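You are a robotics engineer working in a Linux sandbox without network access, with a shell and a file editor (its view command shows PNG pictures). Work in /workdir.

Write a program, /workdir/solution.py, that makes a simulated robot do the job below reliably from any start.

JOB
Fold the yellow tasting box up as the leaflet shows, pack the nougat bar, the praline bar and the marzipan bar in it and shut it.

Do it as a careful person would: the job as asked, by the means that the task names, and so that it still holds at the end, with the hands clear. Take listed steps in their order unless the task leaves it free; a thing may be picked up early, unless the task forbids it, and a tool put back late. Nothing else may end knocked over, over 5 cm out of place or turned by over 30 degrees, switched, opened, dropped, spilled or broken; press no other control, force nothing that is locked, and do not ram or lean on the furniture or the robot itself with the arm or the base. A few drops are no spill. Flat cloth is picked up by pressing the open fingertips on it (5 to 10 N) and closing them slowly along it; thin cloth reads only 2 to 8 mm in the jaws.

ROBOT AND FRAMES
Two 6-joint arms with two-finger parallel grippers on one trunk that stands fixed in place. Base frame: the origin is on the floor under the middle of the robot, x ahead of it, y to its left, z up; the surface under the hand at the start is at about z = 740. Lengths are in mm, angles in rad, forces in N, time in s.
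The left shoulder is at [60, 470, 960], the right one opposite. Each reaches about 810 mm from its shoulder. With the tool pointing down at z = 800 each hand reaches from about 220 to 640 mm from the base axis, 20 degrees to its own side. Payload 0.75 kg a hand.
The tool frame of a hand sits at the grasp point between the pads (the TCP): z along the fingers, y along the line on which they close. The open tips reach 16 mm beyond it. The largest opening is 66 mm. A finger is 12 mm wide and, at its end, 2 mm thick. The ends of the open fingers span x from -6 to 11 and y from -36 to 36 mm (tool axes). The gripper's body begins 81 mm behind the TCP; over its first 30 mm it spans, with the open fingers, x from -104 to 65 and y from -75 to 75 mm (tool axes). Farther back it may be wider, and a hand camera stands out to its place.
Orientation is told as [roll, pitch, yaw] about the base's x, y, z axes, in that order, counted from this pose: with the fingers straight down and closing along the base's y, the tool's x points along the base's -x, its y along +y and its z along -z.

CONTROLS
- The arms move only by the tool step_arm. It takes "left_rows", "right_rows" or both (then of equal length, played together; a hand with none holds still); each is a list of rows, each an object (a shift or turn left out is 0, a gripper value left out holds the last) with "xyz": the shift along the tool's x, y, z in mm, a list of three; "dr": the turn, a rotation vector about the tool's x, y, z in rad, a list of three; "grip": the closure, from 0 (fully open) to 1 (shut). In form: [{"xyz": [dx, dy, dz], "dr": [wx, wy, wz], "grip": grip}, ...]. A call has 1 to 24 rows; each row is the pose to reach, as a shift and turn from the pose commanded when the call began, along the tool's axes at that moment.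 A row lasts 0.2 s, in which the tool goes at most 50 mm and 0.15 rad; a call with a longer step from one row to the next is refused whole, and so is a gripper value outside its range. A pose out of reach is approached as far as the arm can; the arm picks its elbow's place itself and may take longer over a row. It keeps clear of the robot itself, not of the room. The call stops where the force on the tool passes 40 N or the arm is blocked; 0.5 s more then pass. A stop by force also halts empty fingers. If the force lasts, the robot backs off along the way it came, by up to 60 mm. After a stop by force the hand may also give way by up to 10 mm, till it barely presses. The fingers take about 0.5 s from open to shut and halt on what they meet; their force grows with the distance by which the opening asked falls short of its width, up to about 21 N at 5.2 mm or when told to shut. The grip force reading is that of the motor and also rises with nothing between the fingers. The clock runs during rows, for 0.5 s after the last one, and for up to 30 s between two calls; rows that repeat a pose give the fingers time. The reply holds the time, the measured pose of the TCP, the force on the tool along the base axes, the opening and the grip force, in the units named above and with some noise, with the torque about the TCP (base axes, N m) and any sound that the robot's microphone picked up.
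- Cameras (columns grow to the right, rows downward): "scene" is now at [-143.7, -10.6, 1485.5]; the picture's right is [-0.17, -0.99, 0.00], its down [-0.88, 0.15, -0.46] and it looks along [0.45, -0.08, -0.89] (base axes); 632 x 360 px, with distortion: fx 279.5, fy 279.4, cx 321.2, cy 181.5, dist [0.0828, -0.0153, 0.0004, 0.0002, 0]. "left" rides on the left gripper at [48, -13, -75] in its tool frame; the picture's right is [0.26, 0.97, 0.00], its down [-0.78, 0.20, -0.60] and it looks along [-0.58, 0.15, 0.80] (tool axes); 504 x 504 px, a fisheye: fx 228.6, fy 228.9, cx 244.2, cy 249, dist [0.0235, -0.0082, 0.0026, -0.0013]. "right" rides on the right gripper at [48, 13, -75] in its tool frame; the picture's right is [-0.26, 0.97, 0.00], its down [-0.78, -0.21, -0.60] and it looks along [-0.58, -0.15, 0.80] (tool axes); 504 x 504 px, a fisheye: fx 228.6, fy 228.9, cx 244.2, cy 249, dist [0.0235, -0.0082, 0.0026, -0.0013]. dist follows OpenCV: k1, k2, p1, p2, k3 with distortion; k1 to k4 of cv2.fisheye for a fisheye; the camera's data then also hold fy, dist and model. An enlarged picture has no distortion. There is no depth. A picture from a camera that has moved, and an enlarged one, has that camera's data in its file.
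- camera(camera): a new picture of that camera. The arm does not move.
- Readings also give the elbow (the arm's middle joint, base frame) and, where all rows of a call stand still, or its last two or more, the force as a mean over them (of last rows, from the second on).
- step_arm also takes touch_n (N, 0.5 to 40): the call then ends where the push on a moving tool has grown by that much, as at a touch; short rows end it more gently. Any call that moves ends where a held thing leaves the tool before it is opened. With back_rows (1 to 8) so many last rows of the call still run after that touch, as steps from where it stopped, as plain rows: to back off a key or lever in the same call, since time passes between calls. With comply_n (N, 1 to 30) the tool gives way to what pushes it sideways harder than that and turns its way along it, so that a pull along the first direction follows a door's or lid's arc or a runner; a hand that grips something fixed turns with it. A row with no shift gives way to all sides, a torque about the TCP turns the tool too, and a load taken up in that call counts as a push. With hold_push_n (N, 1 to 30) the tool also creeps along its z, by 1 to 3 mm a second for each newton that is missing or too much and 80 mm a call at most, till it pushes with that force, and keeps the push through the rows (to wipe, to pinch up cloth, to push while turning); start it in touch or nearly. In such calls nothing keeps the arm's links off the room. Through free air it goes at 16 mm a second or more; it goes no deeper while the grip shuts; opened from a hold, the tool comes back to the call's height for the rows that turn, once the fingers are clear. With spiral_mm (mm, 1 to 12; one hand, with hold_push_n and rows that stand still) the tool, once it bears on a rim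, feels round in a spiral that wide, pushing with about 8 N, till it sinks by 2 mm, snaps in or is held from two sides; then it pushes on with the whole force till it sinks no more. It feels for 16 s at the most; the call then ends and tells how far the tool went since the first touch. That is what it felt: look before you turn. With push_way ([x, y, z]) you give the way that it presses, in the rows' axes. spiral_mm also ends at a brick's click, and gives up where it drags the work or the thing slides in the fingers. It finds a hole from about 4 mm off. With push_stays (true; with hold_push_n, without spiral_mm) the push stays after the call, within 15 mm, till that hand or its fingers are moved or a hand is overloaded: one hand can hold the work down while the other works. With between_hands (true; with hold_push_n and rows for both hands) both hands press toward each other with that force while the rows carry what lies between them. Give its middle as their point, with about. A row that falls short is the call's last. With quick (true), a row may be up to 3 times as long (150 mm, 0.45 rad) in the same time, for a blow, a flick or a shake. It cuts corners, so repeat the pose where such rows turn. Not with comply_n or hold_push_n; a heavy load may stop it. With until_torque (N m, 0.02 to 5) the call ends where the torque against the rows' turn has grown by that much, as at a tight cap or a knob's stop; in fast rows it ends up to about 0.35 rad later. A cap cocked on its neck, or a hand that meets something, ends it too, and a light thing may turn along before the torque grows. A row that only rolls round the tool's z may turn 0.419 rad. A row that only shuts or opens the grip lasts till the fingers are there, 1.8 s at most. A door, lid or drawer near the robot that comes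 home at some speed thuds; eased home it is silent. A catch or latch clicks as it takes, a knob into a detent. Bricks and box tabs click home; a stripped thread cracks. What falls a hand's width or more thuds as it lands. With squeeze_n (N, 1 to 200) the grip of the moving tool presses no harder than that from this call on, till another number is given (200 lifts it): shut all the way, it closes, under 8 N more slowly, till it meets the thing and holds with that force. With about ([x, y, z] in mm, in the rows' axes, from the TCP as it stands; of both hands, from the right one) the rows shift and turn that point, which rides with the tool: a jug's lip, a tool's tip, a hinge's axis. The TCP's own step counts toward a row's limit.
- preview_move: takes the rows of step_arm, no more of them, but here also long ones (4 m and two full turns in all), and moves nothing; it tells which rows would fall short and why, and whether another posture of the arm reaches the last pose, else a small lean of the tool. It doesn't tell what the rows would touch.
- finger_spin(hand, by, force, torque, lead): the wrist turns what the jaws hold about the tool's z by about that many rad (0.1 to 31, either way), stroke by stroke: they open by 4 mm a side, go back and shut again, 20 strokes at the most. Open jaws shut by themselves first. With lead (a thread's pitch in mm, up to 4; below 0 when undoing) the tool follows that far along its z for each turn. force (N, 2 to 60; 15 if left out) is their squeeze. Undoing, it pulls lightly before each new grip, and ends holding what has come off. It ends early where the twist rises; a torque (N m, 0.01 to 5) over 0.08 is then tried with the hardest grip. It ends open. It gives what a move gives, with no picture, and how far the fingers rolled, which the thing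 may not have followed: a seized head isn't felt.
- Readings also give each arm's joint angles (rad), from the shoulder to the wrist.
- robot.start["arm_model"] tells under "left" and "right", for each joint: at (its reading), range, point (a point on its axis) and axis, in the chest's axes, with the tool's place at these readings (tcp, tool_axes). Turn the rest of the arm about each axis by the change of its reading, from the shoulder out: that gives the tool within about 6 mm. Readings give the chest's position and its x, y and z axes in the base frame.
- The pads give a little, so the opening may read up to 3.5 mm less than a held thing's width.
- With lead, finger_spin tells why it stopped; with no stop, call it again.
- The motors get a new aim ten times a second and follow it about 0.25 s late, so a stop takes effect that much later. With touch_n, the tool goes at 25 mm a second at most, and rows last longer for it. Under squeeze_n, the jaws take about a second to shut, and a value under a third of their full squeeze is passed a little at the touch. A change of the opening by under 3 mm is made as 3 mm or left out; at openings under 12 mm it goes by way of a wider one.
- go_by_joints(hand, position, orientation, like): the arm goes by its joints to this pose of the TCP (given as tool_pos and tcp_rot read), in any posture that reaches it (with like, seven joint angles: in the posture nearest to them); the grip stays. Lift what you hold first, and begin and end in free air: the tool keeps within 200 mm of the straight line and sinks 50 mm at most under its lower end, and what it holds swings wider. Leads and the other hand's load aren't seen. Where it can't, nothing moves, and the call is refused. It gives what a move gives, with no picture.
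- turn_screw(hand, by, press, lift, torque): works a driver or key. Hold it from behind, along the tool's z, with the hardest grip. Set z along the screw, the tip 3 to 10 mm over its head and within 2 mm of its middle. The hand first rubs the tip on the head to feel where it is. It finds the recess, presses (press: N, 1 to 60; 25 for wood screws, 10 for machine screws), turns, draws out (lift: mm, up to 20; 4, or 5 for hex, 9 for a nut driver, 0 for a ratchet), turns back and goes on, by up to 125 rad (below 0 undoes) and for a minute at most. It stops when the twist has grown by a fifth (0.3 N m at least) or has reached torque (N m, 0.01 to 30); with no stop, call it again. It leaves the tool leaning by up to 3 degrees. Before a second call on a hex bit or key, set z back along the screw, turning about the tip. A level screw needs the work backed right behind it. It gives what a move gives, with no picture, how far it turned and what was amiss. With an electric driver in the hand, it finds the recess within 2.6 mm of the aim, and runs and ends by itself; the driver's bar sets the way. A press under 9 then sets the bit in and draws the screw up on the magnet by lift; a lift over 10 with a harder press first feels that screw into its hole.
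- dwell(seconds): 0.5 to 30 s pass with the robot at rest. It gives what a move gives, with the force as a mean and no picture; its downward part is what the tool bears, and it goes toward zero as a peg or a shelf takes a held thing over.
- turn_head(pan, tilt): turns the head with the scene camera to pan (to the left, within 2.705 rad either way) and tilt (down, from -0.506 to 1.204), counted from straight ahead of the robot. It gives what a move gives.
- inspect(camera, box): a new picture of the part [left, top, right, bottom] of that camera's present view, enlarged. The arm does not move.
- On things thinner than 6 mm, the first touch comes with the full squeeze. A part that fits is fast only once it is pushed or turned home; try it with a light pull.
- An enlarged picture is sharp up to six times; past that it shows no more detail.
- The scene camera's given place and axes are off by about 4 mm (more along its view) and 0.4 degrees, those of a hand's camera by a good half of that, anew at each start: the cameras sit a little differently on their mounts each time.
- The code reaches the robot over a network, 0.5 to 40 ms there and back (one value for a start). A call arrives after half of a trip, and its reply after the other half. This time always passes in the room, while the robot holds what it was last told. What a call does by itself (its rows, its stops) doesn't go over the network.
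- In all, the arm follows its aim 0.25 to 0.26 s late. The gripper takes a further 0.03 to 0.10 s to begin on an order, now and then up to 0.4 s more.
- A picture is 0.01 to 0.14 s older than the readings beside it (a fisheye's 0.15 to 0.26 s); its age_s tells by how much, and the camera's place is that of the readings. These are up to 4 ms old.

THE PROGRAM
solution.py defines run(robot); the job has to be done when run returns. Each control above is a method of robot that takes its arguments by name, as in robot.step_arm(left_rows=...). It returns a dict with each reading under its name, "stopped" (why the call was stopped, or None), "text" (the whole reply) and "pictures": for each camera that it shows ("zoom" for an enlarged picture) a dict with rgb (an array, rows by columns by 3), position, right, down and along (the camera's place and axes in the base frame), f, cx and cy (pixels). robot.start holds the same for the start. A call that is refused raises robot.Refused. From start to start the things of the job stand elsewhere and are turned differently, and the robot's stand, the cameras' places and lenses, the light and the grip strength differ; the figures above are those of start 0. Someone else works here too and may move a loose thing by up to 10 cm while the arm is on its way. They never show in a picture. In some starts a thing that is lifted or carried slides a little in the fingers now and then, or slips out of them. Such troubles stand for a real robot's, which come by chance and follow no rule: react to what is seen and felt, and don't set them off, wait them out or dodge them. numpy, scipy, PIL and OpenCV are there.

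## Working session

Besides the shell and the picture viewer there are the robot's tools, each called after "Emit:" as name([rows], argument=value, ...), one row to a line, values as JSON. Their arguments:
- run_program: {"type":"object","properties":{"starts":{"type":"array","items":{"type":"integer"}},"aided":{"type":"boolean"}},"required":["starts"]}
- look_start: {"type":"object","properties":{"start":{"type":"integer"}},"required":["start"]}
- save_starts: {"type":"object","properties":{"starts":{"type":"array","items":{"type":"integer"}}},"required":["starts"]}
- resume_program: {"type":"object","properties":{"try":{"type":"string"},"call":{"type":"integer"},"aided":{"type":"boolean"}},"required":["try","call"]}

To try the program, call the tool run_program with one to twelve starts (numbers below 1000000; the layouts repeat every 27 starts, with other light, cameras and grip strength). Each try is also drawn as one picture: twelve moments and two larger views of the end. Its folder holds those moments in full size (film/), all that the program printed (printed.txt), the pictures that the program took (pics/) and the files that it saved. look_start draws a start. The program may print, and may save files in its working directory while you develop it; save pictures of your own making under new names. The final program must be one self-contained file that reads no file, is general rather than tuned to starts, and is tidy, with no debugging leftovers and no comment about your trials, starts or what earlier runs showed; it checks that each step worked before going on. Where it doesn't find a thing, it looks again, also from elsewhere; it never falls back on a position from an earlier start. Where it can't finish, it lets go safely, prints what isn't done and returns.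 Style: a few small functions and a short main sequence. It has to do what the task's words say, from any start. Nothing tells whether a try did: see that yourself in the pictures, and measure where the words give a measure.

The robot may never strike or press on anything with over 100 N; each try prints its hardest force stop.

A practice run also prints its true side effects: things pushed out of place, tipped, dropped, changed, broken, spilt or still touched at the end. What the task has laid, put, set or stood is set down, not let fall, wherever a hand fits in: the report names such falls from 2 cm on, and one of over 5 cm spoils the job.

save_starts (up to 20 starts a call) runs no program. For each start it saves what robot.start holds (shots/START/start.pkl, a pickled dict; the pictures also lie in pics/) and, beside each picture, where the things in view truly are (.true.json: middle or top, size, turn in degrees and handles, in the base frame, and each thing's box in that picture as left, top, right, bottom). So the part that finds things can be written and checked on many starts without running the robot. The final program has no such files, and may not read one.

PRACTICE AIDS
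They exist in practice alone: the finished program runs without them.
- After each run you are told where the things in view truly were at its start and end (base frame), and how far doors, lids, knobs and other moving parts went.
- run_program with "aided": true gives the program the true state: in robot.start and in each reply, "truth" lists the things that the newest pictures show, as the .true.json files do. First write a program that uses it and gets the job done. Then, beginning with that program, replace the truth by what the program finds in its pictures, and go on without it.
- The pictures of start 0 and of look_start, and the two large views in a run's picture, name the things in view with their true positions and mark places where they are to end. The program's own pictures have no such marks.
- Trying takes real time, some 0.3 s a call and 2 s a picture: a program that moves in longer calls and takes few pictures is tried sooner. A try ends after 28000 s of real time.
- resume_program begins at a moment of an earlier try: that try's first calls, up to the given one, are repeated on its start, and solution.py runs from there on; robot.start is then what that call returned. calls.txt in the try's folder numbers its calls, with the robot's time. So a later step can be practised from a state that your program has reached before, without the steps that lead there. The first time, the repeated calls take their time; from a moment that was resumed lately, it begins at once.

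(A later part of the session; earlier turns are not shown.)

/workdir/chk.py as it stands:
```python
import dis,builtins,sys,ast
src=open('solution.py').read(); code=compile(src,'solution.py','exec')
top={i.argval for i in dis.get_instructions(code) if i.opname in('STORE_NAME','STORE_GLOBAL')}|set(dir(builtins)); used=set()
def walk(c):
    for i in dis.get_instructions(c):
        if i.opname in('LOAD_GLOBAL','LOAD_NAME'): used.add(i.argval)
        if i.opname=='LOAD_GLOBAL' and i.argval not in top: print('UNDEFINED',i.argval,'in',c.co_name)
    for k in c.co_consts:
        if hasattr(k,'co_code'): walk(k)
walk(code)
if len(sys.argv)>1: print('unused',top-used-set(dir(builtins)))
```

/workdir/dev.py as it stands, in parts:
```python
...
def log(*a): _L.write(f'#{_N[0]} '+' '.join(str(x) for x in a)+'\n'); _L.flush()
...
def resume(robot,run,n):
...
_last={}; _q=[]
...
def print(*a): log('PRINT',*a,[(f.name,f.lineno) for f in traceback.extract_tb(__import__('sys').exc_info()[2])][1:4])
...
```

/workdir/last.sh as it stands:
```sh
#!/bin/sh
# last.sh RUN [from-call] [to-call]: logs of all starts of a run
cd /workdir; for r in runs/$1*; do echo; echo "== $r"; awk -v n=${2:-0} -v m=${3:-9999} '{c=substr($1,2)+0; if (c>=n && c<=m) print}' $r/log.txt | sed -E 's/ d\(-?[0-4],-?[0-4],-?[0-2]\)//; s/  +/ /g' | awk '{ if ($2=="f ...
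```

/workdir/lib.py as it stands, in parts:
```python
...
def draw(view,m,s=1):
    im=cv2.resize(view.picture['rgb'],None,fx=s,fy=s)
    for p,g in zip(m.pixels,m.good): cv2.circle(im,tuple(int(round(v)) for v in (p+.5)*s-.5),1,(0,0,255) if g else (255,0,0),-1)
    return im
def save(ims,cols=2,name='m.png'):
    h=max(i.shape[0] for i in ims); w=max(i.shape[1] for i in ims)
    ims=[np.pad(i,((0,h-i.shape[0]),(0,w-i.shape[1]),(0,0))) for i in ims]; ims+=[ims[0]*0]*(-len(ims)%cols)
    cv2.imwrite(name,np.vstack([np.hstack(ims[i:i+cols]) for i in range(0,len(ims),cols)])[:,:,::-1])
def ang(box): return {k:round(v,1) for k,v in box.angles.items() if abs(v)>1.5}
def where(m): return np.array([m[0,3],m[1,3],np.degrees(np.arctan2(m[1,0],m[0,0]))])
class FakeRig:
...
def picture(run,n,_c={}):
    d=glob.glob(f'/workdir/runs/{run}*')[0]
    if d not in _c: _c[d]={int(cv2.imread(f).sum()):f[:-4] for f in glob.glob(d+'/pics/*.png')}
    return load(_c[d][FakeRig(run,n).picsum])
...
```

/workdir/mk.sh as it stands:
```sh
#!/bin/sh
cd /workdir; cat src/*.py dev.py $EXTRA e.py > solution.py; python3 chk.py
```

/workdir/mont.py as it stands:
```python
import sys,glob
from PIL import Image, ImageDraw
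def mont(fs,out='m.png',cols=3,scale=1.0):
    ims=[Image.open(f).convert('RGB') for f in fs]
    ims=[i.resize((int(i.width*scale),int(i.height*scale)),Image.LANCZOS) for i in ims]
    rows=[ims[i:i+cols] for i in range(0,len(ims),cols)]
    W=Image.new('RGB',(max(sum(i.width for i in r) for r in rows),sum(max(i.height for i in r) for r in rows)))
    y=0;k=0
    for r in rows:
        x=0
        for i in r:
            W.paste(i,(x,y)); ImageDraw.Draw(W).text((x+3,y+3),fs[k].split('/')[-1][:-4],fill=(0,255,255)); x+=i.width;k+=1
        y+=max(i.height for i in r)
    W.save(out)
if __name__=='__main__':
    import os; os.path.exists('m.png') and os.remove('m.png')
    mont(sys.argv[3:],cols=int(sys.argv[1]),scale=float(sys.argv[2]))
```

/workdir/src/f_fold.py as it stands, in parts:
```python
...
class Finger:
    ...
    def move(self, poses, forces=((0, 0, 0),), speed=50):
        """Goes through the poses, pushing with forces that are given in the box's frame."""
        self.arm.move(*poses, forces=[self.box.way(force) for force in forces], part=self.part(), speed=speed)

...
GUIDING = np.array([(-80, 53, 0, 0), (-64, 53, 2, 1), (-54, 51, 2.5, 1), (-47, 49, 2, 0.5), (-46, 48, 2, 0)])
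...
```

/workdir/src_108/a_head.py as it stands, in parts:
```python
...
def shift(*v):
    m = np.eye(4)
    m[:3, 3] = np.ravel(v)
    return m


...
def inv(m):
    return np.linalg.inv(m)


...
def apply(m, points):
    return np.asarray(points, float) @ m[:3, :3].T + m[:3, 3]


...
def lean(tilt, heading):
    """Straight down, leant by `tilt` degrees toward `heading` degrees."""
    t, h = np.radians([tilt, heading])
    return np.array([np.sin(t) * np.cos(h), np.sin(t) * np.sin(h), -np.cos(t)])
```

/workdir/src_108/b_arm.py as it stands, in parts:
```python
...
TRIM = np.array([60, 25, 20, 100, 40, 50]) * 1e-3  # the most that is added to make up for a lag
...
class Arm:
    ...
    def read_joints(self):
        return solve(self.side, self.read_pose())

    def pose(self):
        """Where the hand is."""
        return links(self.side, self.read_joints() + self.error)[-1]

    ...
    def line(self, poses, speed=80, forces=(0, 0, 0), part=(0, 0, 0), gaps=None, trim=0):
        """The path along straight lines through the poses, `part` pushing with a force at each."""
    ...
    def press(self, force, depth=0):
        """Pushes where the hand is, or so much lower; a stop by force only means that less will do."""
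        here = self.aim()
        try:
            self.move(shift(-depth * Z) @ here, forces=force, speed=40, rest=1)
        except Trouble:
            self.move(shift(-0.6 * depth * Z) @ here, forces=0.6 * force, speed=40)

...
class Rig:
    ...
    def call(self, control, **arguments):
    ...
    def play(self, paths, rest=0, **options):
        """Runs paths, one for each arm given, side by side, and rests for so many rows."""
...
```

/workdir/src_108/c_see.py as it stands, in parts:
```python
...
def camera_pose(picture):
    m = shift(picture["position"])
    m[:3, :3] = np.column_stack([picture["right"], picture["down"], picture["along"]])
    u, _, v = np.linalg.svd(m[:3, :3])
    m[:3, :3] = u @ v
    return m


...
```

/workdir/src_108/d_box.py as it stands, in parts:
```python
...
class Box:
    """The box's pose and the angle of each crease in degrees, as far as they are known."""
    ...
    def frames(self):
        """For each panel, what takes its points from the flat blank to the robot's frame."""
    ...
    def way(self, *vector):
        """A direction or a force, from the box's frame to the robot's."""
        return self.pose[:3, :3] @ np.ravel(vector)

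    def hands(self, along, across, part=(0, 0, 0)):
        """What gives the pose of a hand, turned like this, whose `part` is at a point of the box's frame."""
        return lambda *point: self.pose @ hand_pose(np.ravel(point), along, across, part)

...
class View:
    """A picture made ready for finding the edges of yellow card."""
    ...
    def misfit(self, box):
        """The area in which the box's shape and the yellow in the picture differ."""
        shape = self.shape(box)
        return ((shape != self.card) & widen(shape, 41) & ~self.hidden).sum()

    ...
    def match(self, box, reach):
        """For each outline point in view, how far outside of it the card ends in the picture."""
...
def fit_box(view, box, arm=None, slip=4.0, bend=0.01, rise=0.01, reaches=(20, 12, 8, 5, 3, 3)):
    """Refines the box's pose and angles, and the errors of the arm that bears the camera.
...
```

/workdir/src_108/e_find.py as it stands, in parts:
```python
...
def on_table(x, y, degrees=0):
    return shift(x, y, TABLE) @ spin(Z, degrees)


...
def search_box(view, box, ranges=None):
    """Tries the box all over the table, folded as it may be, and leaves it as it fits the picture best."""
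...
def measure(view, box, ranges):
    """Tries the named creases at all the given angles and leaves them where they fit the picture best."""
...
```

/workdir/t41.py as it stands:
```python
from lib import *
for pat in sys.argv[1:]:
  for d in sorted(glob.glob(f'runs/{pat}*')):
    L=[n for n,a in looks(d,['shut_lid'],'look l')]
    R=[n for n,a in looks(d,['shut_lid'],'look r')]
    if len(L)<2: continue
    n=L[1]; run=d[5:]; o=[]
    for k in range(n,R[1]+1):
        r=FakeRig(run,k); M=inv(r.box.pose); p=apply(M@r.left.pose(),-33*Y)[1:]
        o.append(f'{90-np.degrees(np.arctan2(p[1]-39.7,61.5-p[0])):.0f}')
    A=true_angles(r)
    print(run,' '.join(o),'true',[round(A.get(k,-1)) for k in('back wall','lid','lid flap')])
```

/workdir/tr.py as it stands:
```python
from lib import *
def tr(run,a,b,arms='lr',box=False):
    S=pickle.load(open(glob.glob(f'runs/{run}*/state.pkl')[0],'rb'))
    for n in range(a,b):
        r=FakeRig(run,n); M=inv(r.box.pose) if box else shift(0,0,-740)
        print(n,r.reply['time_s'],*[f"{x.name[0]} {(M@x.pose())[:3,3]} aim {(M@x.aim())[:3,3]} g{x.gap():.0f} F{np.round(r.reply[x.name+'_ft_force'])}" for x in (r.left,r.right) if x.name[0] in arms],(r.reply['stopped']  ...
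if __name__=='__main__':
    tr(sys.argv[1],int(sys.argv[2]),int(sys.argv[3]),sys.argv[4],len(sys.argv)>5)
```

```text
truly, at the start (base frame, mm): yellow tasting box middle [479.0, 103.0, 741.0], turned 15.0 degrees; nougat bar middle [546.0, -268.0, 750.0], turned -113.0 degrees; yellow tasting box inside top [478.0, 105.0, 743.0], turned 15.0 degrees; praline bar middle [638.0, -196.0, 750.0], turned 121.0 degrees; marzipan bar middle [323.0, -6.0, 750.0], turned 88.0 degrees; yellow tasting box left side middle [382.0, 77.0, 741.0], turned to 0.0 degrees (shut 90.0, open 0.0); yellow tasting box left back ear middle [361.0, 153.0, 741.0], turned to 0.0 degrees (shut 90.0, open 0.0); yellow tasting box left front ear middle [404.0, -1.0, 741.0], turned to 0.0 degrees (shut 90.0, open 0.0); yellow tasting box left lid wing middle [349.0, 231.0, 741.0], turned to 0.0 degrees (shut 90.0, open 0.0); yellow tasting box back wall middle [457.0, 181.0, 741.0], turned to -0.0 degrees (shut 90.0, open 0.0); yellow tasting box front wall middle [500.0, 26.0, 741.0], turned to -0.0 degrees (shut 90.0, open 0.0); yellow tasting box lid middle [437.0, 253.0, 741.0], turned to -0.0 degrees (shut 90.0, open 0.0); yellow tasting box wall top middle [506.0, 5.0, 741.0], turned to -0.0 degrees (shut 90.0, open 0.0); yellow tasting box inner wall middle [511.0, -16.0, 741.0], turned to 0.0 degrees (shut 90.0, open 0.0); yellow tasting box lid flap middle [419.0, 321.0, 741.0], turned to 0.0 degrees (shut 90.0, open 0.0); yellow tasting box right side middle [575.0, 130.0, 741.0], turned to 0.0 degrees (shut 90.0, open 0.0)
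truly, at the end (base frame, mm): yellow tasting box middle [383.0, -55.0, 741.0], turned 0.0 degrees; yellow tasting box inside top [383.0, -54.0, 743.0], turned 0.0 degrees; yellow tasting box wall top middle [383.0, -114.0, 779.0], turned to 84.8 degrees (shut 90.0, open 0.0); yellow tasting box front wall middle [383.0, -117.0, 760.0], turned to 89.2 degrees (shut 90.0, open 0.0); yellow tasting box inner wall middle [383.0, -110.0, 761.0], turned to 94.1 degrees (shut 90.0, open 0.0); yellow tasting box lid flap middle [383.0, -105.0, 764.0], turned to 84.8 degrees (shut 90.0, open 0.0); yellow tasting box left side middle [302.0, -55.0, 760.0], turned to 88.9 degrees (shut 90.0, open 0.0); yellow tasting box left lid wing middle [307.0, -50.0, 765.0], turned to 92.4 degrees (shut 90.0, open 0.0); yellow tasting box lid middle [383.0, -48.0, 778.0], turned to 94.0 degrees (shut 90.0, open 0.0); class paper cup middle [302.0, 784.0, 788.0], turned -45.0 degrees
truly, parts that move: yellow tasting box left side turns from 90 (shut) to 0 (open) degrees: 0 at the start, -0.2 to 135.5 on the way, 88.9 at the end; yellow tasting box left back ear turns from 90 (shut) to 0 (open) degrees: 0 at the start, -2.5 to 147.7 on the way, 89.3 at the end; yellow tasting box left front ear turns from 90 (shut) to 0 (open) degrees: 0 at the start, -2.5 to 152.9 on the way, 89.4 at the end; yellow tasting box left lid wing turns from 90 (shut) to 0 (open) degrees: 0 at the start, -0.1 to 159.3 on the way, 92.4 at the end; yellow tasting box back wall turns from 90 (shut) to 0 (open) degrees: -0 at the start, -0.2 to 90.7 on the way, 85.9 at the end; yellow tasting box front wall turns from 90 (shut) to 0 (open) degrees: -0 at the start, -0 to 90.8 on the way, 89.2 at the end; yellow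 tasting box lid turns from 90 (shut) to 0 (open) degrees: -0 at the start, -0.2 to 94 on the way, 94 at the end; yellow tasting box wall top turns from 90 (shut) to 0 (open) degrees: -0 at the start, -0 to 86.7 on the way, 84.8 at the end

start 118: the program ran to its end; ended at 910 s after 564 calls; force stops 0; side effects: none; picture: runs/111_start118/film.png
truly, at the start (base frame, mm): yellow tasting box middle [416.0, -53.0, 741.0], turned -10.0 degrees; nougat bar middle [519.0, -245.0, 750.0], turned 122.0 degrees; yellow tasting box inside top [416.0, -52.0, 743.0], turned -10.0 degrees; praline bar middle [359.0, -250.0, 750.0], turned -62.0 degrees; marzipan bar middle [400.0, 366.0, 750.0], turned -51.0 degrees; yellow tasting box left lid wing middle [353.0, 117.0, 741.0], turned to 0.0 degrees (shut 90.0, open 0.0); yellow tasting box left back ear middle [331.0, 42.0, 741.0], turned to 0.0 degrees (shut 90.0, open 0.0); yellow tasting box lid middle [442.0, 100.0, 741.0], turned to -0.0 degrees (shut 90.0, open 0.0); yellow tasting box back wall middle [429.0, 26.0, 741.0], turned to -0.0 degrees (shut 90.0, open 0.0); yellow tasting box lid flap middle [454.0, 169.0, 741.0], turned to 0.0 degrees (shut 90.0, open 0.0); yellow tasting box left side middle [317.0, -37.0, 741.0], turned to 0.0 degrees (shut 90.0, open 0.0); yellow tasting box inner wall middle [395.0, -175.0, 741.0], turned to 0.0 degrees (shut 90.0, open 0.0); yellow tasting box wall top middle [399.0, -154.0, 741.0], turned to -0.0 degrees (shut 90.0, open 0.0); yellow tasting box front wall middle [402.0, -132.0, 741.0], turned to -0.0 degrees (shut 90.0, open 0.0); yellow tasting box right front ear middle [501.0, -150.0, 741.0], turned to 0.0 degrees (shut 90.0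, open 0.0); yellow tasting box right lid wing middle [531.0, 87.0, 741.0], turned to 0.0 degrees (shut 90.0, open 0.0)
truly, at the end (base frame, mm): yellow tasting box middle [380.0, -54.0, 741.0], turned 1.0 degrees; yellow tasting box inside top [380.0, -52.0, 743.0], turned 1.0 degrees; yellow tasting box wall top middle [381.0, -112.0, 779.0], turned to 84.6 degrees (shut 90.0, open 0.0); yellow tasting box front wall middle [381.0, -116.0, 760.0], turned to 89.2 degrees (shut 90.0, open 0.0); yellow tasting box inner wall middle [381.0, -108.0, 761.0], turned to 94.3 degrees (shut 90.0, open 0.0); yellow tasting box lid flap middle [381.0, -104.0, 764.0], turned to 84.5 degrees (shut 90.0, open 0.0); yellow tasting box left side middle [298.0, -55.0, 760.0], turned to 89.0 degrees (shut 90.0, open 0.0); yellow tasting box left lid wing middle [303.0, -50.0, 765.0], turned to 90.8 degrees (shut 90.0, open 0.0); yellow tasting box lid middle [380.0, -46.0, 778.0], turned to 94.4 degrees (shut 90.0, open 0.0); yellow tasting box right lid wing middle [456.0, -47.0, 765.0], turned to 90.7 degrees (shut 90.0, open 0.0); yellow tasting box right side middle [461.0, -52.0, 760.0], turned to 89.0 degrees (shut 90.0, open 0.0)
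truly, parts that move: yellow tasting box left lid wing turns from 90 (shut) to 0 (open) degrees: 0 at the start, 0 to 155.7 on the way, 90.8 at the end; yellow tasting box left back ear turns from 90 (shut) to 0 (open) degrees: 0 at the start, -7.8 to 145.7 on the way, 89.1 at the end; yellow tasting box lid turns from 90 (shut) to 0 (open) degrees: -0 at the start, -0 to 94.4 on the way, 94.4 at the end; yellow tasting box back wall turns from 90 (shut) to 0 (open) degrees: -0 at the start, -0.4 to 90.7 on the way, 85.9 at the end; yellow tasting box lid flap turns from 90 (shut) to 0 (open) degrees: 0 at the start, 0 to 114.8 on the way, 84.5 at the end; yellow tasting box left side turns from 90 (shut) to 0 (open) degrees: 0 at the start, -0.1 to 137.7 on the way, 89 at the end; yellow tasting box inner wall turns from 90 (shut) to 0 (open) degrees: 0 at the start, 0 to 129.8 on the way, 94.3 at the end; yellow tasting box wall top turns from 90 (shut) to 0 (open) degrees: -0 at the start, -0 to 86.5 on the way, 84.6 at the end

start 121: the program ran to its end; ended at 916 s after 574 calls; force stops 0; side effects: none; picture: runs/111_start121/film.png
truly, at the start (base frame, mm): yellow tasting box middle [424.0, -48.0, 741.0], turned 165.0 degrees; nougat bar middle [388.0, -400.0, 750.0], turned -141.0 degrees; yellow tasting box inside top [423.0, -50.0, 743.0], turned 165.0 degrees; praline bar middle [543.0, -318.0, 750.0], turned -65.0 degrees; marzipan bar middle [591.0, 279.0, 750.0], turned -104.0 degrees; yellow tasting box lid flap middle [366.0, -267.0, 741.0], turned to 0.0 degrees (shut 90.0, open 0.0); yellow tasting box lid middle [384.0, -198.0, 741.0], turned to -0.0 degrees (shut 90.0, open 0.0); yellow tasting box left lid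 wing middle [471.0, -224.0, 741.0], turned to 0.0 degrees (shut 90.0, open 0.0); yellow tasting box right front ear middle [348.0, 55.0, 741.0], turned to -0.0 degrees (shut 90.0, open 0.0); yellow tasting box right lid wing middle [296.0, -178.0, 741.0], turned to 0.0 degrees (shut 90.0, open 0.0); yellow tasting box back wall middle [403.0, -126.0, 741.0], turned to -0.0 degrees (shut 90.0, open 0.0); yellow tasting box right side middle [327.0, -23.0, 741.0], turned to 0.0 degrees (shut 90.0, open 0.0); yellow tasting box front wall middle [444.0, 29.0, 741.0], turned to -0.0 degrees (shut 90.0, open 0.0); yellow tasting box wall top middle [450.0, 51.0, 741.0], turned to -0.0 degrees (shut 90.0, open 0.0); yellow tasting box inner wall middle [455.0, 71.0, 741.0], turned to 0.0 degrees (shut 90.0, open 0.0); yellow tasting box left back ear middle [500.0, -150.0, 741.0], turned to 0.0 degrees (shut 90.0, open 0.0)
truly, at the end (base frame, mm): yellow tasting box middle [381.0, -48.0, 741.0], turned 3.0 degrees; yellow tasting box inside top [381.0, -46.0, 743.0], turned 3.0 degrees; yellow tasting box wall top middle [384.0, -106.0, 779.0], turned to 83.9 degrees (shut 90.0, open 0.0); yellow tasting box front wall middle [384.0, -109.0, 760.0], turned to 89.2 degrees (shut 90.0, open 0.0); yellow tasting box inner wall middle [384.0, -102.0, 761.0], turned to 95.0 degrees (shut 90.0, open 0.0); yellow tasting box lid flap middle [384.0, -98.0, 758.0], turned to 84.3 degrees (shut 90.0, open 0.0); yellow tasting box left side middle [300.0, -52.0, 760.0], turned to 89.6 degrees (shut 90.0, open 0.0); yellow tasting box left lid wing middle [306.0, -47.0, 762.0], turned to 98.3 degrees (shut 90.0, open 0.0); yellow tasting box lid middle [381.0, -41.0, 775.0],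 turned to 95.3 degrees (shut 90.0, open 0.0); yellow tasting box back wall middle [378.0, 14.0, 760.0], turned to 88.0 degrees (shut 90.0, open 0.0); yellow tasting box left back ear middle [318.0, 7.0, 760.0], turned to 89.3 degrees (shut 90.0, open 0.0)
truly, parts that move: yellow tasting box lid flap turns from 90 (shut) to 0 (open) degrees: 0 at the start, 0 to 112.7 on the way, 84.3 at the end; yellow tasting box lid turns from 90 (shut) to 0 (open) degrees: -0 at the start, -0.2 to 95.3 on the way, 95.3 at the end; yellow tasting box left lid wing turns from 90 (shut) to 0 (open) degrees: 0 at the start, 0 to 167.2 on the way, 98.3 at the end; yellow tasting box right front ear turns from 90 (shut) to 0 (open) degrees: -0 at the start, -6.2 to 151.2 on the way, 89.5 at the end; yellow tasting box right lid wing turns from 90 (shut) to 0 (open) degrees: 0 at the start, -0.1 to 170.3 on the way, 99.8 at the end; yellow tasting box back wall turns from 90 (shut) to 0 (open) degrees: -0 at the start, -0.4 to 90.7 on the way, 88 at the end; yellow tasting box right side turns from 90 (shut) to 0 (open) degrees: 0 at the start, -0.1 to 137.2 on the way, 89.6 at the end; yellow tasting box front wall turns from 90 (shut) to 0 (open) degrees: -0 at the start, -0 to 90.9 on the way, 89.2 at the end
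```

```bash
cd /workdir; grep -H "PRINT\|EXC\|thud" runs/111_*/log.txt | cut -c6-200; python3 t41.py 111; for s in 82 83 87; do n=$(grep "^#[0-9]* shut_lid" runs/111_start$s/log.txt | head -1 | cut -d' ' -f1 | tr -d '#'); W=520 ./last.sh 111_start$s $n 999 | grep -v PRINT; done
```

```text
111_start111/log.txt:#429 PRINT put_in: the praline bar has been moved [('put_in', 1388), ('pick', 1339), ('come_over', 1318)]
111_start115/log.txt:#549 PRINT put_in: a move fell short: stopped in row 1 (left hand): the force on the tool passed its limit at 48 N (the readings are from after the stop); the commanded pose 
111_start82/log.txt:#578 EXC [('experiment', 1740), ('steps', 1694), ('shut', 1547), ('persist', 1458), ('survey', 1674), ('survey', 734)] Trouble('the box is not found')
111_start83/log.txt:#453 PRINT put_in: the nougat bar has been moved [('put_in', 1388), ('pick', 1339), ('come_over', 1318)]
111_start83/log.txt:#677 PRINT shut_lid: a move fell short: stopped in row 5 (left hand): the force on the tool passed its limit at 40 N (the readings are from after the stop); the commanded pose
111_start83/log.txt:#689 EXC [('experiment', 1740), ('steps', 1694), ('shut', 1547), ('persist', 1461)] Trouble('shut_lid has failed four times')
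111_start85/log.txt:#430 PRINT put_in: the bar is not in the hand [('put_in', 1390), ('lift_over', 1374), ('carry', 1309)]
111_start87/log.txt:#653 EXC [('experiment', 1740), ('steps', 1694), ('shut', 1547), ('persist', 1461)] Trouble('shut_lid has failed four times')
111_start108 36 62 62 68 68 68 68 68 true [91, 66, 54]
111_start111 34 59 59 64 64 64 64 63 true [91, 64, 62]
111_start113 32 61 61 64 64 64 64 63 true [91, 64, 54]
111_start115 36 59 59 64 64 64 64 64 true [91, 62, 55]
111_start118 39 61 61 66 66 66 66 66 true [91, 67, 49]
111_start121 35 58 58 65 65 65 65 64 true [91, 68, 56]
111_start82 38 56 56 59 59 59 59 58 true [91, 60, 62]
111_start83 39 59 60 65 65 65 65 66 true [91, 59, 52]
111_start85 39 60 60 65 65 65 65 64 true [91, 65, 57]
111_start87 39 60 60 65 65 65 65 63 true [91, 64, 57]
111_start90 40 57 57 63 63 63 63 62 true [91, 61, 52]
111_start93 40 62 62 66 66 66 66 68 true [91, 67, 52]

== runs/111_start82
 | survey 0.05 384,-50,-1 d(5,-1,1) WT=72/88 IW=106/91
#544 shut_lid | look r [-2,-3,-8] 0.07 384,-50,-1 WT=72/88 IW=106/91 | look l [0,10,-12] 0.06 382,-50,0 d(4,-5,-1) WT=80/88 IW=99/91 | look l [-10,-8,2] 0.03 381,-50,0 WT=81/88 IW=98/91 lid=43 BW=91 LBE=90 RBE=90 | look r [-4,9,-2] 0.04 389,-57,-2 d(-5,2,1) lid=60 WT=82/88 IW=97/91 LBE=96/85 RBE=96/85 | survey 0.42! 0.43! 0.43! 396,-93,2 d(7,149,-179) WT=82/88 IW=97/91 flap=63/86 LBE=86 lid=34/93
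#578 EXC [('experiment', 1740), ('steps', 1694), ('shut', 1547), ('persist', 1458), ('survey', 1674), ('survey', 734)] Trouble('the box is not found')

== runs/111_start83
 | survey 0.06 392,-60,-1 d(-4,6,0) WT=75/88 LLW=92/110 IW=104/91
#564 shut_lid | look r [4,-1,-4] 0.02 392,-60,-1 d(-5,4,1) WT=75/88 IW=104/91 | look l [1,2,-2] 0.01 390,-61,0 WT=86 IW=95 | look l [-3,-5,-2] 0.02 389,-61,0 d(-1,7,-1) lid=34 BW=91/97 LBE=90 RBE=90 | look r [0,-2,3] 0.04 389,-61,0 d(-0,9,-0) lid=59/66 LLW=92/102 | survey 0.06 394,-59,0 d(-5,7,0) flap=48/37 lid=47 LLW=92/99
#593 shut_lid | look r [-3,0,1] 0.02 394,-59,0 d(-4,9,0) flap=48/39 LBE=85 BW=52 | look l [1,3,4] 0.03 394,-59,0 d(-2,5,-0) WT=92 IW=89 RBE=86 | look l [-5,-3,-8] 0.04 394,-59,0 d(-3,9,-0) lid=62/42 BW=71/91 flap=48/39 | look r [-7,2,-16] 0.07 394,-58,0 d(-6,1,0) lid=70 BW=80/92 flap=48/39 LBE=89 | survey 0.05 399,-56,1 d(-5,8,-0) flap=48/37 lid=51
#622 slide | look r [4,2,15] 0.04 399,-56,1 d(-4,9,-1) flap=48/39 | survey 0.05 389,-66,-1 d(-4,7,1) flap=48/38
#637 shut_lid | look r [2,-3,3] 0.03 389,-66,-1 d(-2,11,1) flap=48/40 | look l [3,4,5] 0.02 389,-66,0 d(-1,6,0) WT=95/88 IW=86 BW=51 | look l [-5,-4,-5] 0.03 388,-66,-1 d(-1,10,1) WT=95/88 lid=64/41 BW=68/90 | look r [-7,2,-16] 0.07 389,-66,-1 lid=71 BW=79/91 RLW=92/99 LS=90 | survey 0.05 393,-59,1 d(-4,7,-0) flap=37/30 lid=52 LLW=89
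#666 shut_lid | look r [9,0,16] 0.02 393,-59,1 d(-3,10,1) RS=90 RLW=91/99 | look l [3,6,3] 0.02 390,-60,1 d(2,6,0) WT=95/88 BW=52 | look l [-7,-6,1] 0.04 390,-60,1 d(0,9,1) WT=95/88 lid=66/48 BW=67/85 flap=37/46 RLW=91/99
#689 EXC [('experiment', 1740), ('steps', 1694), ('shut', 1547), ('persist', 1461)] Trouble('shut_lid has failed four times')

== runs/111_start87
 | survey 0.06 387,-60,-1 d(-2,8,0) flap=57/64 WT=76/88 LLW=93/110 IW=103/91
#537 shut_lid | look r [-1,-1,-9] 0.02 387,-60,-1 d(-3,5,0) WT=76/88 IW=103/91 LLW=93/100 | look l [2,2,0] 0.02 387,-60,-1 WT=85 IW=96 flap=57/64 | look l [-5,-5,-2] 0.02 387,-60,-1 d(-2,7,-1) lid=37 BW=91 LBE=90 flap=57/64 RBE=90 | look r [-6,0,-8] 0.05 387,-60,-1 lid=64 | survey 0.05 390,-61,-1 d(-2,7,1) flap=46/38 lid=47 LLW=93/100
#566 shut_lid | look r [4,0,9] 0.03 390,-61,-1 d(-1,10,0) LLW=93/100 RBE=85 LBE=85 | look l [3,-2,4] 0.03 388,-62,0 d(0,13,-1) WT=90 IW=91 BW=51 LLW=93/100 | look l [0,6,-13] 0.03 388,-62,0 d(-1,13,-1) lid=61/40 BW=68/89 LLW=93/100 flap=46/36 | look r [1,4,-2] 0.04 387,-62,0 d(0,11,-0) lid=70 BW=80/86 flap=46/36 LBE=88 RBE=88 LLW=93/100 | survey 0.05 392,-61,1 d(-2,8,0) flap=46/35 lid=50 LLW=92/98
#595 shut_lid | look r [0,-2,7] 0.03 392,-61,1 d(0,13,0) flap=46/37 LLW=92/103 | look l [7,4,8] 0.02 389,-61,2 d(4,8,-0) BW=52 LLW=92/103 | look l [-6,-2,-9] 0.03 389,-61,2 d(3,12,-1) lid=65/42 BW=69/91 LLW=92/103 | look r [2,2,-3] 0.04 389,-62,2 d(2,11,0) lid=72/65 BW=79/87 LLW=90/103 RLW=92 | survey 0.05 393,-62,2 d(-2,8,0) flap=46/37 lid=52 LLW=90/101
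#624 shut_lid | look r [-2,0,3] 0.02 393,-62,2 d(-0,11,0) LLW=90/101 | look l [4,2,5] 0.02 389,-62,2 d(4,8,0) BW=52 LLW=90/101 | look l [-5,-2,-7] 0.03 389,-62,2 d(3,12,0) lid=65/41 BW=67/90 LLW=90/101 | look r [4,1,0] 0.04 389,-62,2 d(3,10,1) lid=72 BW=79/92 LLW=88/101 | survey 0.04 391,-61,3 d(-2,8,-0) flap=46/36 LLW=88/99 lid=52
#653 EXC [('experiment', 1740), ('steps', 1694), ('shut', 1547), ('persist', 1461)] Trouble('shut_lid has failed four times')
```

```bash
cd /workdir; python3 tr.py 111_start82 560 570 lr b; echo; python3 tr.py 111_start83 580 590 lr b; echo;  python3 tr.py 111_start87 553 563 lr b; python3 mont.py 3 0.8 runs/111_start82/v{547,552,555,562}.jpg runs/111_start83/v582.jpg runs/111_start87/v555.jpg; ls runs/111_start82/v5[4-9]*
```

```text
560 901.9 l [-3.5 32.8 58.6] aim [ 0.  39.2 53.2] g66 F[-9. 11. 10.] r [ -1.6 -91.6  51.6] aim [ -0.  -93.6  52.3] g0 F[-8. -5.  4.] 
561 901.9 l [-3.4 36.4 58.6] aim [-0.  42.9 53.2] g66 F[-9. 11. 10.] r [ -2.9 -79.2  49.6] aim [ -1.2 -81.1  50.2] g0 F[-8. -5.  4.] 
562 902.7 l [-3.4 36.4 58.6] aim [-0.  42.9 53.2] g66 F[-9. 13.  9.] r [ -1.2 -79.8  51. ] aim [ -0.  -81.6  52.3] g0 F[ 7.  6. -6.] 
563 903.9 l [-3.4 36.4 58.6] aim [-0.  42.9 53.2] g66 F[-9. 12. 10.] r [ -3.7 -60.6  53.5] aim [  0.  -65.6  52.3] g0 F[-7. -8.  2.] 
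564 904.8 l [-3.3 36.4 58.6] aim [-0.  42.9 53.2] g66 F[-9. 13. 12.] r [ -3.4 -56.1  47.4] aim [  0.  -55.6  50.3] g0 F[ -8. -12.  -1.] 
565 905.5 l [-2.1 37.2 58.9] aim [-0.  42.9 53.2] g66 F[-8. 14. 10.] r [ -1.3 -51.4  44.6] aim [ -0.  -48.6  48.3] g0 F[-10. -12.  -1.] 
566 906.2 l [-1.7 37.3 58.9] aim [-0.  42.9 53.2] g66 F[-7. 12. 11.] r [ -0.2 -48.   44.6] aim [  0.  -47.6  47.3] g0 F[ -8. -12.  -1.] 
567 907.5 l [ 0.1 33.3 58.7] aim [-0.  42.9 37.2] g66 F[ 3.  8. 27.] r [  1.7 -45.6  46.2] aim [  0.  -47.6  47.3] g0 F[-2. -5. -1.] 
568 910.3 l [ 0.3 32.8 58.5] aim [-0.  42.9 37.2] g65 F[ 4.  5. 25.] r [  0.1 -60.5  49. ] aim [  0.  -61.6  48.3] g0 F[ 8.  8. -5.] 
569 911.4 l [ 0.1 32.6 58.3] aim [-0.  42.9 37.2] g65 F[ 3.  4. 25.] r [ -1.4 -91.3  69.8] aim [ -0.  -91.6  69.3] g0 F[ 7.  6. -6.] 

580 921.9 l [-6.1 37.8 49.1] aim [-0.  39.2 53.2] g66 F[-10.  11.   4.] r [ -1.1 -93.2  49.6] aim [ -0.  -93.6  52.3] g0 F[-7. -6.  4.] 
581 921.9 l [-6.5 36.5 49.1] aim [-0.4 37.9 53.2] g66 F[-10.  11.   4.] r [ -3.2 -96.2  53. ] aim [ -2.1 -96.6  55.6] g0 F[-7. -6.  4.] 
582 922.9 l [-6.6 36.5 49.1] aim [-0.4 37.9 53.2] g66 F[-9. 10.  4.] r [ -1.5 -81.9  50.5] aim [ -0.  -81.6  52.3] g0 F[-8. -6.  1.] 
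583 924.0 l [-6.3 36.8 49.4] aim [-0.4 37.9 53.2] g66 F[-8. 13.  9.] r [ -3.6 -63.6  48.7] aim [  0.  -65.6  52.3] g0 F[ -8. -15.   0.] 
584 924.9 l [-4.  37.5 50.9] aim [-0.4 37.9 53.2] g66 F[-7. 12.  9.] r [ -1.3 -58.2  46.6] aim [ -0.  -55.6  50.3] g0 F[-10. -17.  -2.] 
585 925.8 l [-4.  37.5 50.8] aim [-0.4 37.9 53.2] g66 F[-5. 10.  8.] r [ -0.8 -44.4  50.3] aim [ -0.  -48.6  48.3] g0 F[ -9. -12.   1.] 
586 926.6 l [-4.  37.5 50.8] aim [-0.4 37.9 53.2] g66 F[-4.  9.  6.] r [ -0.5 -43.4  50.1] aim [  0.  -47.6  47.3] g0 F[-6. -4.  3.] 
587 927.9 l [-2.7 33.1 47.4] aim [-0.4 37.9 37.2] g66 F[ 2.  5. 18.] r [  0.5 -47.3  44.1] aim [  0.  -47.6  47.3] g0 F[-2. -4. -4.] 
588 930.6 l [-3.2 32.2 44. ] aim [-0.4 37.9 37.2] g66 F[ 3.  2. 14.] r [  0.5 -62.8  42.9] aim [ -0.  -61.6  48.3] g0 F[ 5.  5. -8.] 
589 931.7 l [-10.9  33.4  30.9] aim [-0.4 37.9 37.2] g66 F[ 3. -1.  5.] r [  1.8 -90.5  69.6] aim [ -0.  -91.6  69.3] g0 F[ 9.  7. -6.] 

553 899.3 l [-6.5 37.2 49.3] aim [ 0.  39.2 53.2] g66 F[-8. 10.  3.] r [  0.9 -94.2  51.9] aim [  0.  -93.6  52.3] g0 F[-7. -5.  4.] 
554 899.3 l [-4.1 42.2 49.3] aim [ 2.4 44.1 53.2] g66 F[-8. 10.  3.] r [ -3.2 -89.4  43.7] aim [ -4.1 -88.7  44.1] g0 F[-7. -5.  4.] 
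555 900.3 l [-4.1 42.2 49.3] aim [ 2.4 44.1 53.2] g66 F[-9. 11.  4.] r [  1.5 -82.1  53.2] aim [ -0.  -81.6  52.3] g0 F[ 1. -1. -7.] 
556 901.5 l [-4.1 42.2 49.3] aim [ 2.4 44.1 53.2] g66 F[-9. 11.  6.] r [ -3.9 -60.3  53.2] aim [ -0.  -65.6  52.3] g0 F[ -8. -10.   0.] 
557 902.4 l [-3.8 42.2 49.5] aim [ 2.4 44.1 53.2] g65 F[-9. 11.  7.] r [ -3.7 -54.9  46.7] aim [ -0.  -55.6  50.3] g0 F[ -9. -11.  -0.] 
558 903.3 l [-1.9 42.2 50.1] aim [ 2.4 44.1 53.2] g66 F[-7. 12.  8.] r [ -1.3 -50.4  45.5] aim [  0.  -48.6  48.3] g0 F[ -9. -13.   0.] 
559 904.0 l [-1.8 42.2 50.1] aim [ 2.4 44.1 53.2] g66 F[-8. 11.  8.] r [ -1.1 -49.9  45.3] aim [ -0.  -47.6  47.3] g0 F[ -8. -12.  -0.] 
560 905.4 l [-2.5 39.  38.6] aim [ 2.4 44.1 37.2] g65 F[ 3.  4. 12.] r [ -0.1 -47.9  46.1] aim [ -0.  -47.6  47.3] g0 F[ -9. -13.   1.] 
561 908.1 l [-2.8 38.6 38.4] aim [ 2.4 44.1 37.2] g66 F[ 3.  3. 12.] r [  0.2 -60.6  48.8] aim [ -0.  -61.6  48.3] g0 F[10.  8. -5.] 
562 909.2 l [-2.8 38.5 38.4] aim [ 2.4 44.1 37.2] g66 F[ 2.  2. 12.] r [  1.3 -90.3  70.4] aim [  0.  -91.6  69.3] g0 F[ 8.  6. -7.] 
runs/111_start82/v544.jpg
runs/111_start82/v547.jpg
runs/111_start82/v551.jpg
runs/111_start82/v554.jpg
runs/111_start82/v561.jpg
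runs/111_start82/v578.jpgTraceback (most recent call last):
  File "/workdir/mont.py", line 17, in <module>
    mont(sys.argv[3:],cols=int(sys.argv[1]),scale=float(sys.argv[2]))
    ~~~~^^^^^^^^^^^^^^^^^^^^^^^^^^^^^^^^^^^^^^^^^^^^^^^^^^^^^^^^^^^^^
  File "/workdir/mont.py", line 4, in mont
    ims=[Image.open(f).convert('RGB') for f in fs]
         ~~~~~~~~~~^^^
    fp = builtins.open(filename, "rb")
FileNotFoundError: [Errno 2] No such file or directory: 'runs/111_start82/v552.jpg'
```

```bash
cd /workdir; python3 mont.py 3 0.9 runs/111_start82/v{551,554,561}.jpg runs/111_start83/v581.jpg runs/111_start87/v554.jpg $(ls runs/111_start93/v5*.jpg | tail -2 | head -1)
```

```text
(no output)
```

View /workdir/m.png

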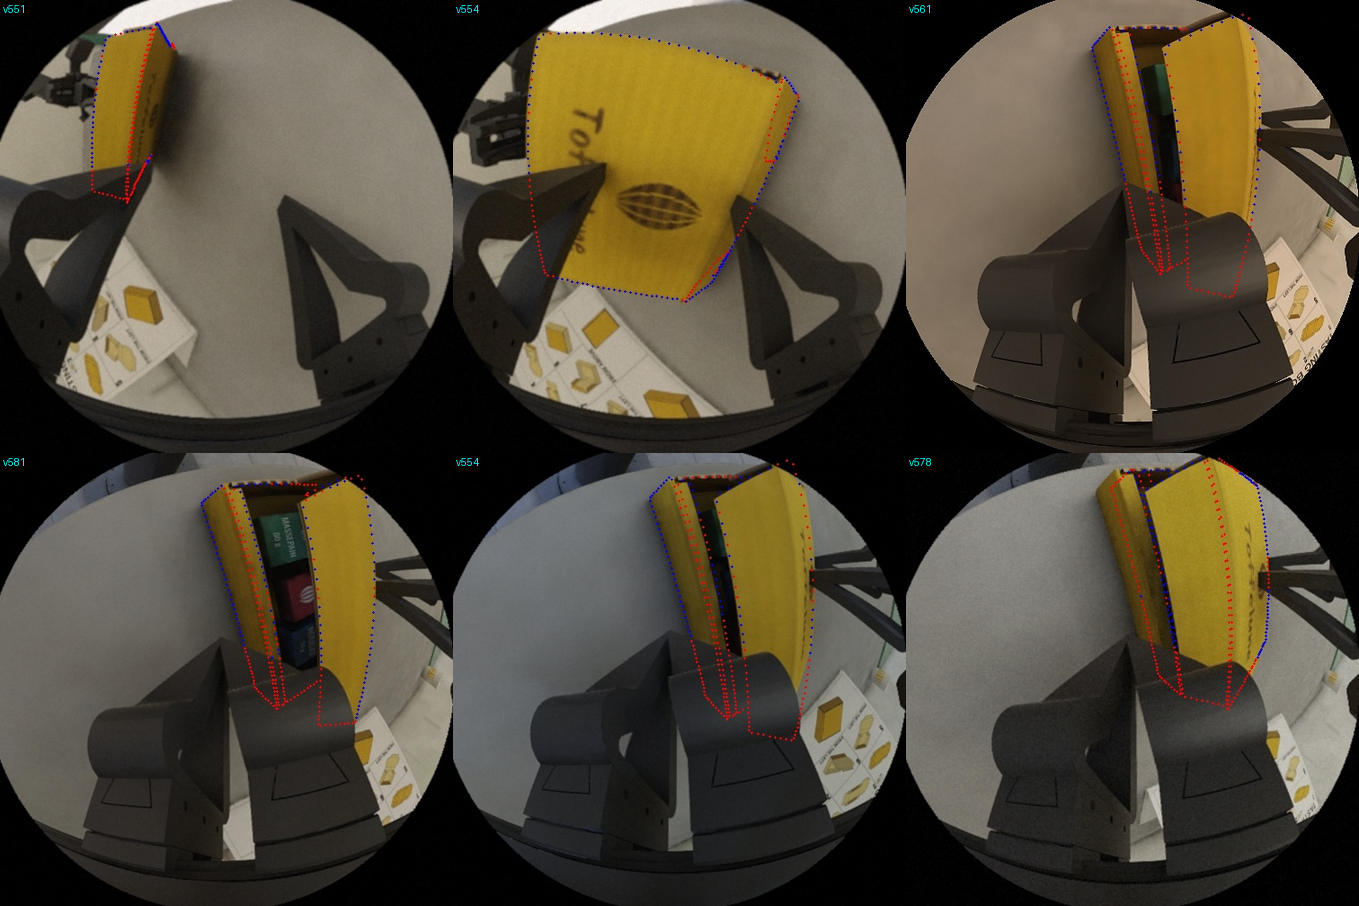

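```bash
cd /workdir; cat >> dev.py <<'E'
def lidstate(rig,tag=''):
    rig.call('camera',camera='scene'); T=rig.truth; T=T['things'] if isinstance(T,dict) else T
    A={t['name'].replace('yellow tasting box','').strip():t for t in T}; b=Box(np.eye(4))
    for k in('back wall','lid','lid flap'): b.angles[k]=_last[k+'_']=A[k]['now'] if k in A else _last.get(k+'_',90)
    e=apply(b.frames()['lid flap'],242*Y); M=inv(rig.box.pose); f=lambda a,p:apply(M@a.pose(),p)[1:].round().astype(int).tolist()
    log(tag,'BW,lid,flap',[round(b.angles[k]) if k in A else None for k in('back wall','lid','lid flap')],'E',e[1:].round().tolist(),'box',A['']['centre'][:2] if '' in A else '',A['']['tilt'] if '' in A else '','up',f(rig.left,-33*Y),'low',f(rig.left,33*Y),np.round(rig.reply['left_ft_force'][1:]).tolist(),'guide',f(rig.right,1.7*Y),np.round(rig.reply['right_ft_force'][1:]).tolist())
E
cat > e.py <<'E'
def experiment(robot):
    rig=resume(robot,'111_start83',581); box,left,right=rig.box,rig.left,rig.right
    guide = box.hands(lean(24, 90), Y, 1.7 * Y)
    lidstate(rig,'start')
    trim=np.zeros(6)
    for y,z,fy,fz in GUIDING:
        rig.play({right: right.line([guide(0,y,z)], 50, box.way(0,fy,fz), trim=trim)})
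        trim = np.clip(trim + 0.65 * (right.goal - right.read_joints()), -TRIM, TRIM); lidstate(rig,f'g {y} {z}')
    left.press(box.way(0, -3, -6), 16); lidstate(rig,'press')
    for x,z in (8,48),(-8,48),(0,48),(0,41),(0,55),(0,41),(0,55),(0,45):
        rig.play({right: right.line([guide(x,-46,z)], 50, box.way(0,2,0), trim=trim)}); lidstate(rig,f'w {x} {z}')
    for y in -49,-52,-55,-60:
        right.move(guide(0,y,48)); lidstate(rig,f'back {y}')
E
./mk.sh
```

```text
(no output)
```

Emit:
resume_program(try="111_start83", call=581, aided=true)

```text
start 83: the program ran to its end; ended at 938 s after 37 calls; force stops 0; side effects: tasting lid is still touched; picture: runs/112_start83/film.png
truly, at the start (base frame, mm): yellow tasting box middle [435.0, 21.0, 741.0], turned -26.0 degrees; nougat bar middle [412.0, -315.0, 750.0], turned -68.0 degrees; yellow tasting box inside top [436.0, 23.0, 743.0], turned -26.0 degrees; praline bar middle [576.0, -255.0, 750.0], turned 72.0 degrees; marzipan bar middle [358.0, 284.0, 750.0], turned -5.0 degrees; yellow tasting box inner wall middle [381.0, -90.0, 741.0], turned to 0.0 degrees (shut 90.0, open 0.0); yellow tasting box wall top middle [391.0, -71.0, 741.0], turned to -0.0 degrees (shut 90.0, open 0.0); yellow tasting box front wall middle [400.0, -51.0, 741.0], turned to -0.0 degrees (shut 90.0, open 0.0); yellow tasting box right front ear middle [490.0, -95.0, 741.0], turned to -0.0 degrees (shut 90.0, open 0.0); yellow tasting box left front ear middle [310.0, -8.0, 741.0], turned to 0.0 degrees (shut 90.0, open 0.0); yellow tasting box left back ear middle [380.0, 136.0, 741.0], turned to 0.0 degrees (shut 90.0, open 0.0); yellow tasting box left side middle [345.0, 65.0, 741.0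], turned to 0.0 degrees (shut 90.0, open 0.0); yellow tasting box right side middle [526.0, -22.0, 741.0], turned to 0.0 degrees (shut 90.0, open 0.0); yellow tasting box left lid wing middle [423.0, 203.0, 741.0], turned to 0.0 degrees (shut 90.0, open 0.0); yellow tasting box back wall middle [470.0, 94.0, 741.0], turned to -0.0 degrees (shut 90.0, open 0.0); yellow tasting box lid middle [503.0, 161.0, 741.0], turned to -0.0 degrees (shut 90.0, open 0.0)
truly, at the end (base frame, mm): yellow tasting box middle [391.0, -55.0, 741.0], turned 3.0 degrees; nougat bar middle [436.0, -49.0, 753.0], turned 3.0 degrees; yellow tasting box inside top [391.0, -54.0, 743.0], turned 3.0 degrees; marzipan bar middle [346.0, -62.0, 753.0], turned 3.0 degrees; yellow tasting box wall top middle [394.0, -114.0, 779.0], turned to 85.3 degrees (shut 90.0, open 0.0); yellow tasting box lid flap middle [394.0, -105.0, 781.0], turned to 87.8 degrees (shut 90.0, open 0.0); yellow tasting box back wall middle [387.0, 8.0, 760.0], turned to 84.6 degrees (shut 90.0, open 0.0); yellow tasting box lid middle [390.0, -46.0, 787.0], turned to 87.0 degrees (shut 90.0, open 0.0); yellow tasting box front wall middle [394.0, -117.0, 760.0], turned to 89.1 degrees (shut 90.0, open 0.0); yellow tasting box inner wall middle [394.0, -110.0, 761.0], turned to 93.6 degrees (shut 90.0, open 0.0); yellow tasting box left back ear middle [327.0, -1.0, 760.0], turned to 88.9 degrees (shut 90.0, open 0.0); yellow tasting box right back ear middle [448.0, 7.0, 760.0], turned to 88.9 degrees (shut 90.0, open 0.0); yellow tasting box left front ear middle [335.0, -117.0, 760.0], turned to 89.4 degrees (shut 90.0, open 0.0); yellow tasting box left lid wing middle [314.0, -55.0, 774.0], turned to 91.8 degrees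 (shut 90.0, open 0.0); yellow tasting box right lid wing middle [466.0, -46.0, 774.0], turned to 94.5 degrees (shut 90.0, open 0.0); yellow tasting box left side middle [309.0, -60.0, 760.0], turned to 88.7 degrees (shut 90.0, open 0.0)
truly, parts that move: yellow tasting box inner wall turns from 90 (shut) to 0 (open) degrees: 0 at the start, 0 to 124.4 on the way, 93.6 at the end; yellow tasting box wall top turns from 90 (shut) to 0 (open) degrees: -0 at the start, -0 to 87.3 on the way, 85.3 at the end; yellow tasting box front wall turns from 90 (shut) to 0 (open) degrees: -0 at the start, -1.5 to 90.8 on the way, 89.1 at the end; yellow tasting box right front ear turns from 90 (shut) to 0 (open) degrees: -0 at the start, -11 to 148.1 on the way, 89.4 at the end; yellow tasting box left front ear turns from 90 (shut) to 0 (open) degrees: 0 at the start, -0.7 to 153.6 on the way, 89.4 at the end; yellow tasting box left back ear turns from 90 (shut) to 0 (open) degrees: 0 at the start, -0.7 to 147.6 on the way, 88.9 at the end; yellow tasting box left side turns from 90 (shut) to 0 (open) degrees: 0 at the start, -0.1 to 134.5 on the way, 88.7 at the end; yellow tasting box right side turns from 90 (shut) to 0 (open) degrees: 0 at the start, 0 to 139.4 on the way, 88.7 at the end
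```

```bash
cd /workdir; cut -d' ' -f2- runs/112*/log.txt | tr -d ',' | sed 's/\.0//g; s/BWlidflap//' | cut -c1-200
```

```text
start  [91 59 52] E [-65 86] box [389 -61] 0 up [7 64] low [66 34] [11 4] guide [-95 54] [-6 4]
g -80 53  [91 59 52] E [-65 86] box [389 -61] 0 up [7 64] low [66 34] [10 4] guide [-80 51] [-6 2]
g -64 53  [90 59 63] E [-61 82] box [390 -61] 0 up [8 65] low [66 34] [14 8] guide [-62 50] [-15 0]
g -54 51  [91 57 82] E [-55 77] box [392 -61] 0 up [8 66] low [66 35] [11 8] guide [-56 48] [-16 -0]
g -47 49  [91 57 106] E [-44 70] box [392 -61] 0 up [8 66] low [67 35] [10 7] guide [-45 51] [-11 0]
g -46 48  [90 58 109] E [-42 69] box [392 -61] 0 up [8 66] low [67 35] [9 6] guide [-43 50] [-11 3]
press  [91 60 114] E [-41 65] box [393 -63] 0 up [4 63] low [62 31] [9 17] guide [-45 46] [-8 -2]
w 8 48  [90 62 113] E [-42 62] box [393 -63] 0 up [4 62] low [62 30] [6 15] guide [-46 43] [-10 -2]
w -8 48  [90 63 108] E [-44 60] box [391 -64] 0 up [3 61] low [61 29] [7 17] guide [-49 41] [5 -14]
w 0 48  [89 68 110] E [-44 53] box [391 -64] 0 up [4 58] low [62 26] [3 9] guide [-49 43] [-9 -1]
w 0 41  [85 77 107] E [-44 44] box [391 -63] 0 up [5 52] low [64 21] [6 10] guide [-48 39] [-9 2]
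w 0 55  [85 78 108] E [-43 42] box [391 -63] 0 up [6 51] low [64 20] [4 9] guide [-48 51] [-4 -10]
w 0 41  [84 84 104] E [-45 33] box [392 -60] 0 up [7 48] low [66 17] [4 7] guide [-46 44] [-5 4]
w 0 55  [84 84 101] E [-46 32] box [392 -60] 0 up [7 47] low [65 16] [3 6] guide [-47 53] [-4 -4]
w 0 45  [84 87 92] E [-51 27] box [392 -55] 0 up [7 45] low [66 15] [1 5] guide [-45 49] [-4 4]
back -49  [85 87 88] E [-53 26] box [391 -55] 0 up [7 44] low [65 14] [-3 6] guide [-48 48] [7 -6]
back -52  [85 87 88] E [-53 26] box [391 -55] 0 up [7 44] low [65 14] [-4 5] guide [-51 49] [8 -5]
back -55  [85 87 88] E [-53 26] box [391 -55] 0 up [7 44] low [65 14] [-3 6] guide [-52 49] [7 -7]
back -60  [85 87 88] E [-53 26] box [391 -55] 0 up [7 44] low [65 14] [-3 6] guide [-59 48] [8 -6]
```

```bash
cd /workdir; cat > t42.py <<'E'
from lib import *
run='111_start82'; r=FakeRig(run,573); box=r.box; print(where(box.pose),ang(box))
R={"back wall": range(40, 91, 5), "lid": range(15, 101, 5), "lid flap": (35, 55, 85)}
ims=[]
for n in 573,574:
    P=picture(run,n); v=View(P,shift(r.lift*Z)@camera_pose(P)); b=copy.deepcopy(box)
    if n==574: search_box(v,b,R)
    else: fit_box(v,b,slip=10); measure(v,b,R); fit_box(v,b,bend=b.play(),reaches=(12,8,5,3,3))
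    print(n,where(b.pose),[round(b.angles[k]) for k in R],b.lid_down,v.misfit(b)); m=v.match(b,3); m.good=m.found; ims.append(draw(v,m))
for a in (75,34,63),(60,50,55),(45,20,35),(75,70,55):
    b=copy.deepcopy(box); b.pose=on_table(396,-93,2); b.angles.update(zip(R,a)); fit_box(v,b,slip=20); print(a,where(b.pose),v.misfit(b))
save(ims)
E
python3 t42.py
```

```text
[384.2 -55.1  -1.4] {'front wall': np.float64(89.0), 'wall top': np.float64(88.0), 'inner wall': np.float64(91.0), 'back wall': 88, 'lid': 93, 'lid flap': 86, 'right side': np.float64(89.0), 'right front ear': np.float64(89.0), 'right back ear': np.float64(85.4), 'right lid wing': np.float64(82.8), 'left side': np.float64(89.0), 'left front ear': np.float64(89.0), 'left back ear': np.float64(84.9), 'left lid wing': np.float64(98.8)}
573 [399.8 -65.7   3.2] [90, 89, 35] False 4547
574 [ 402.7   56.5 -177.1] [88, 93, 86] True 986
(75, 34, 63) [401.3 -94.5   2.9] 2461
(60, 50, 55) [400.4 -94.2   2.9] 1967
(45, 20, 35) [402.2 -94.5   2.7] 2744
(75, 70, 55) [399.1 -94.    2.4] 2043
```

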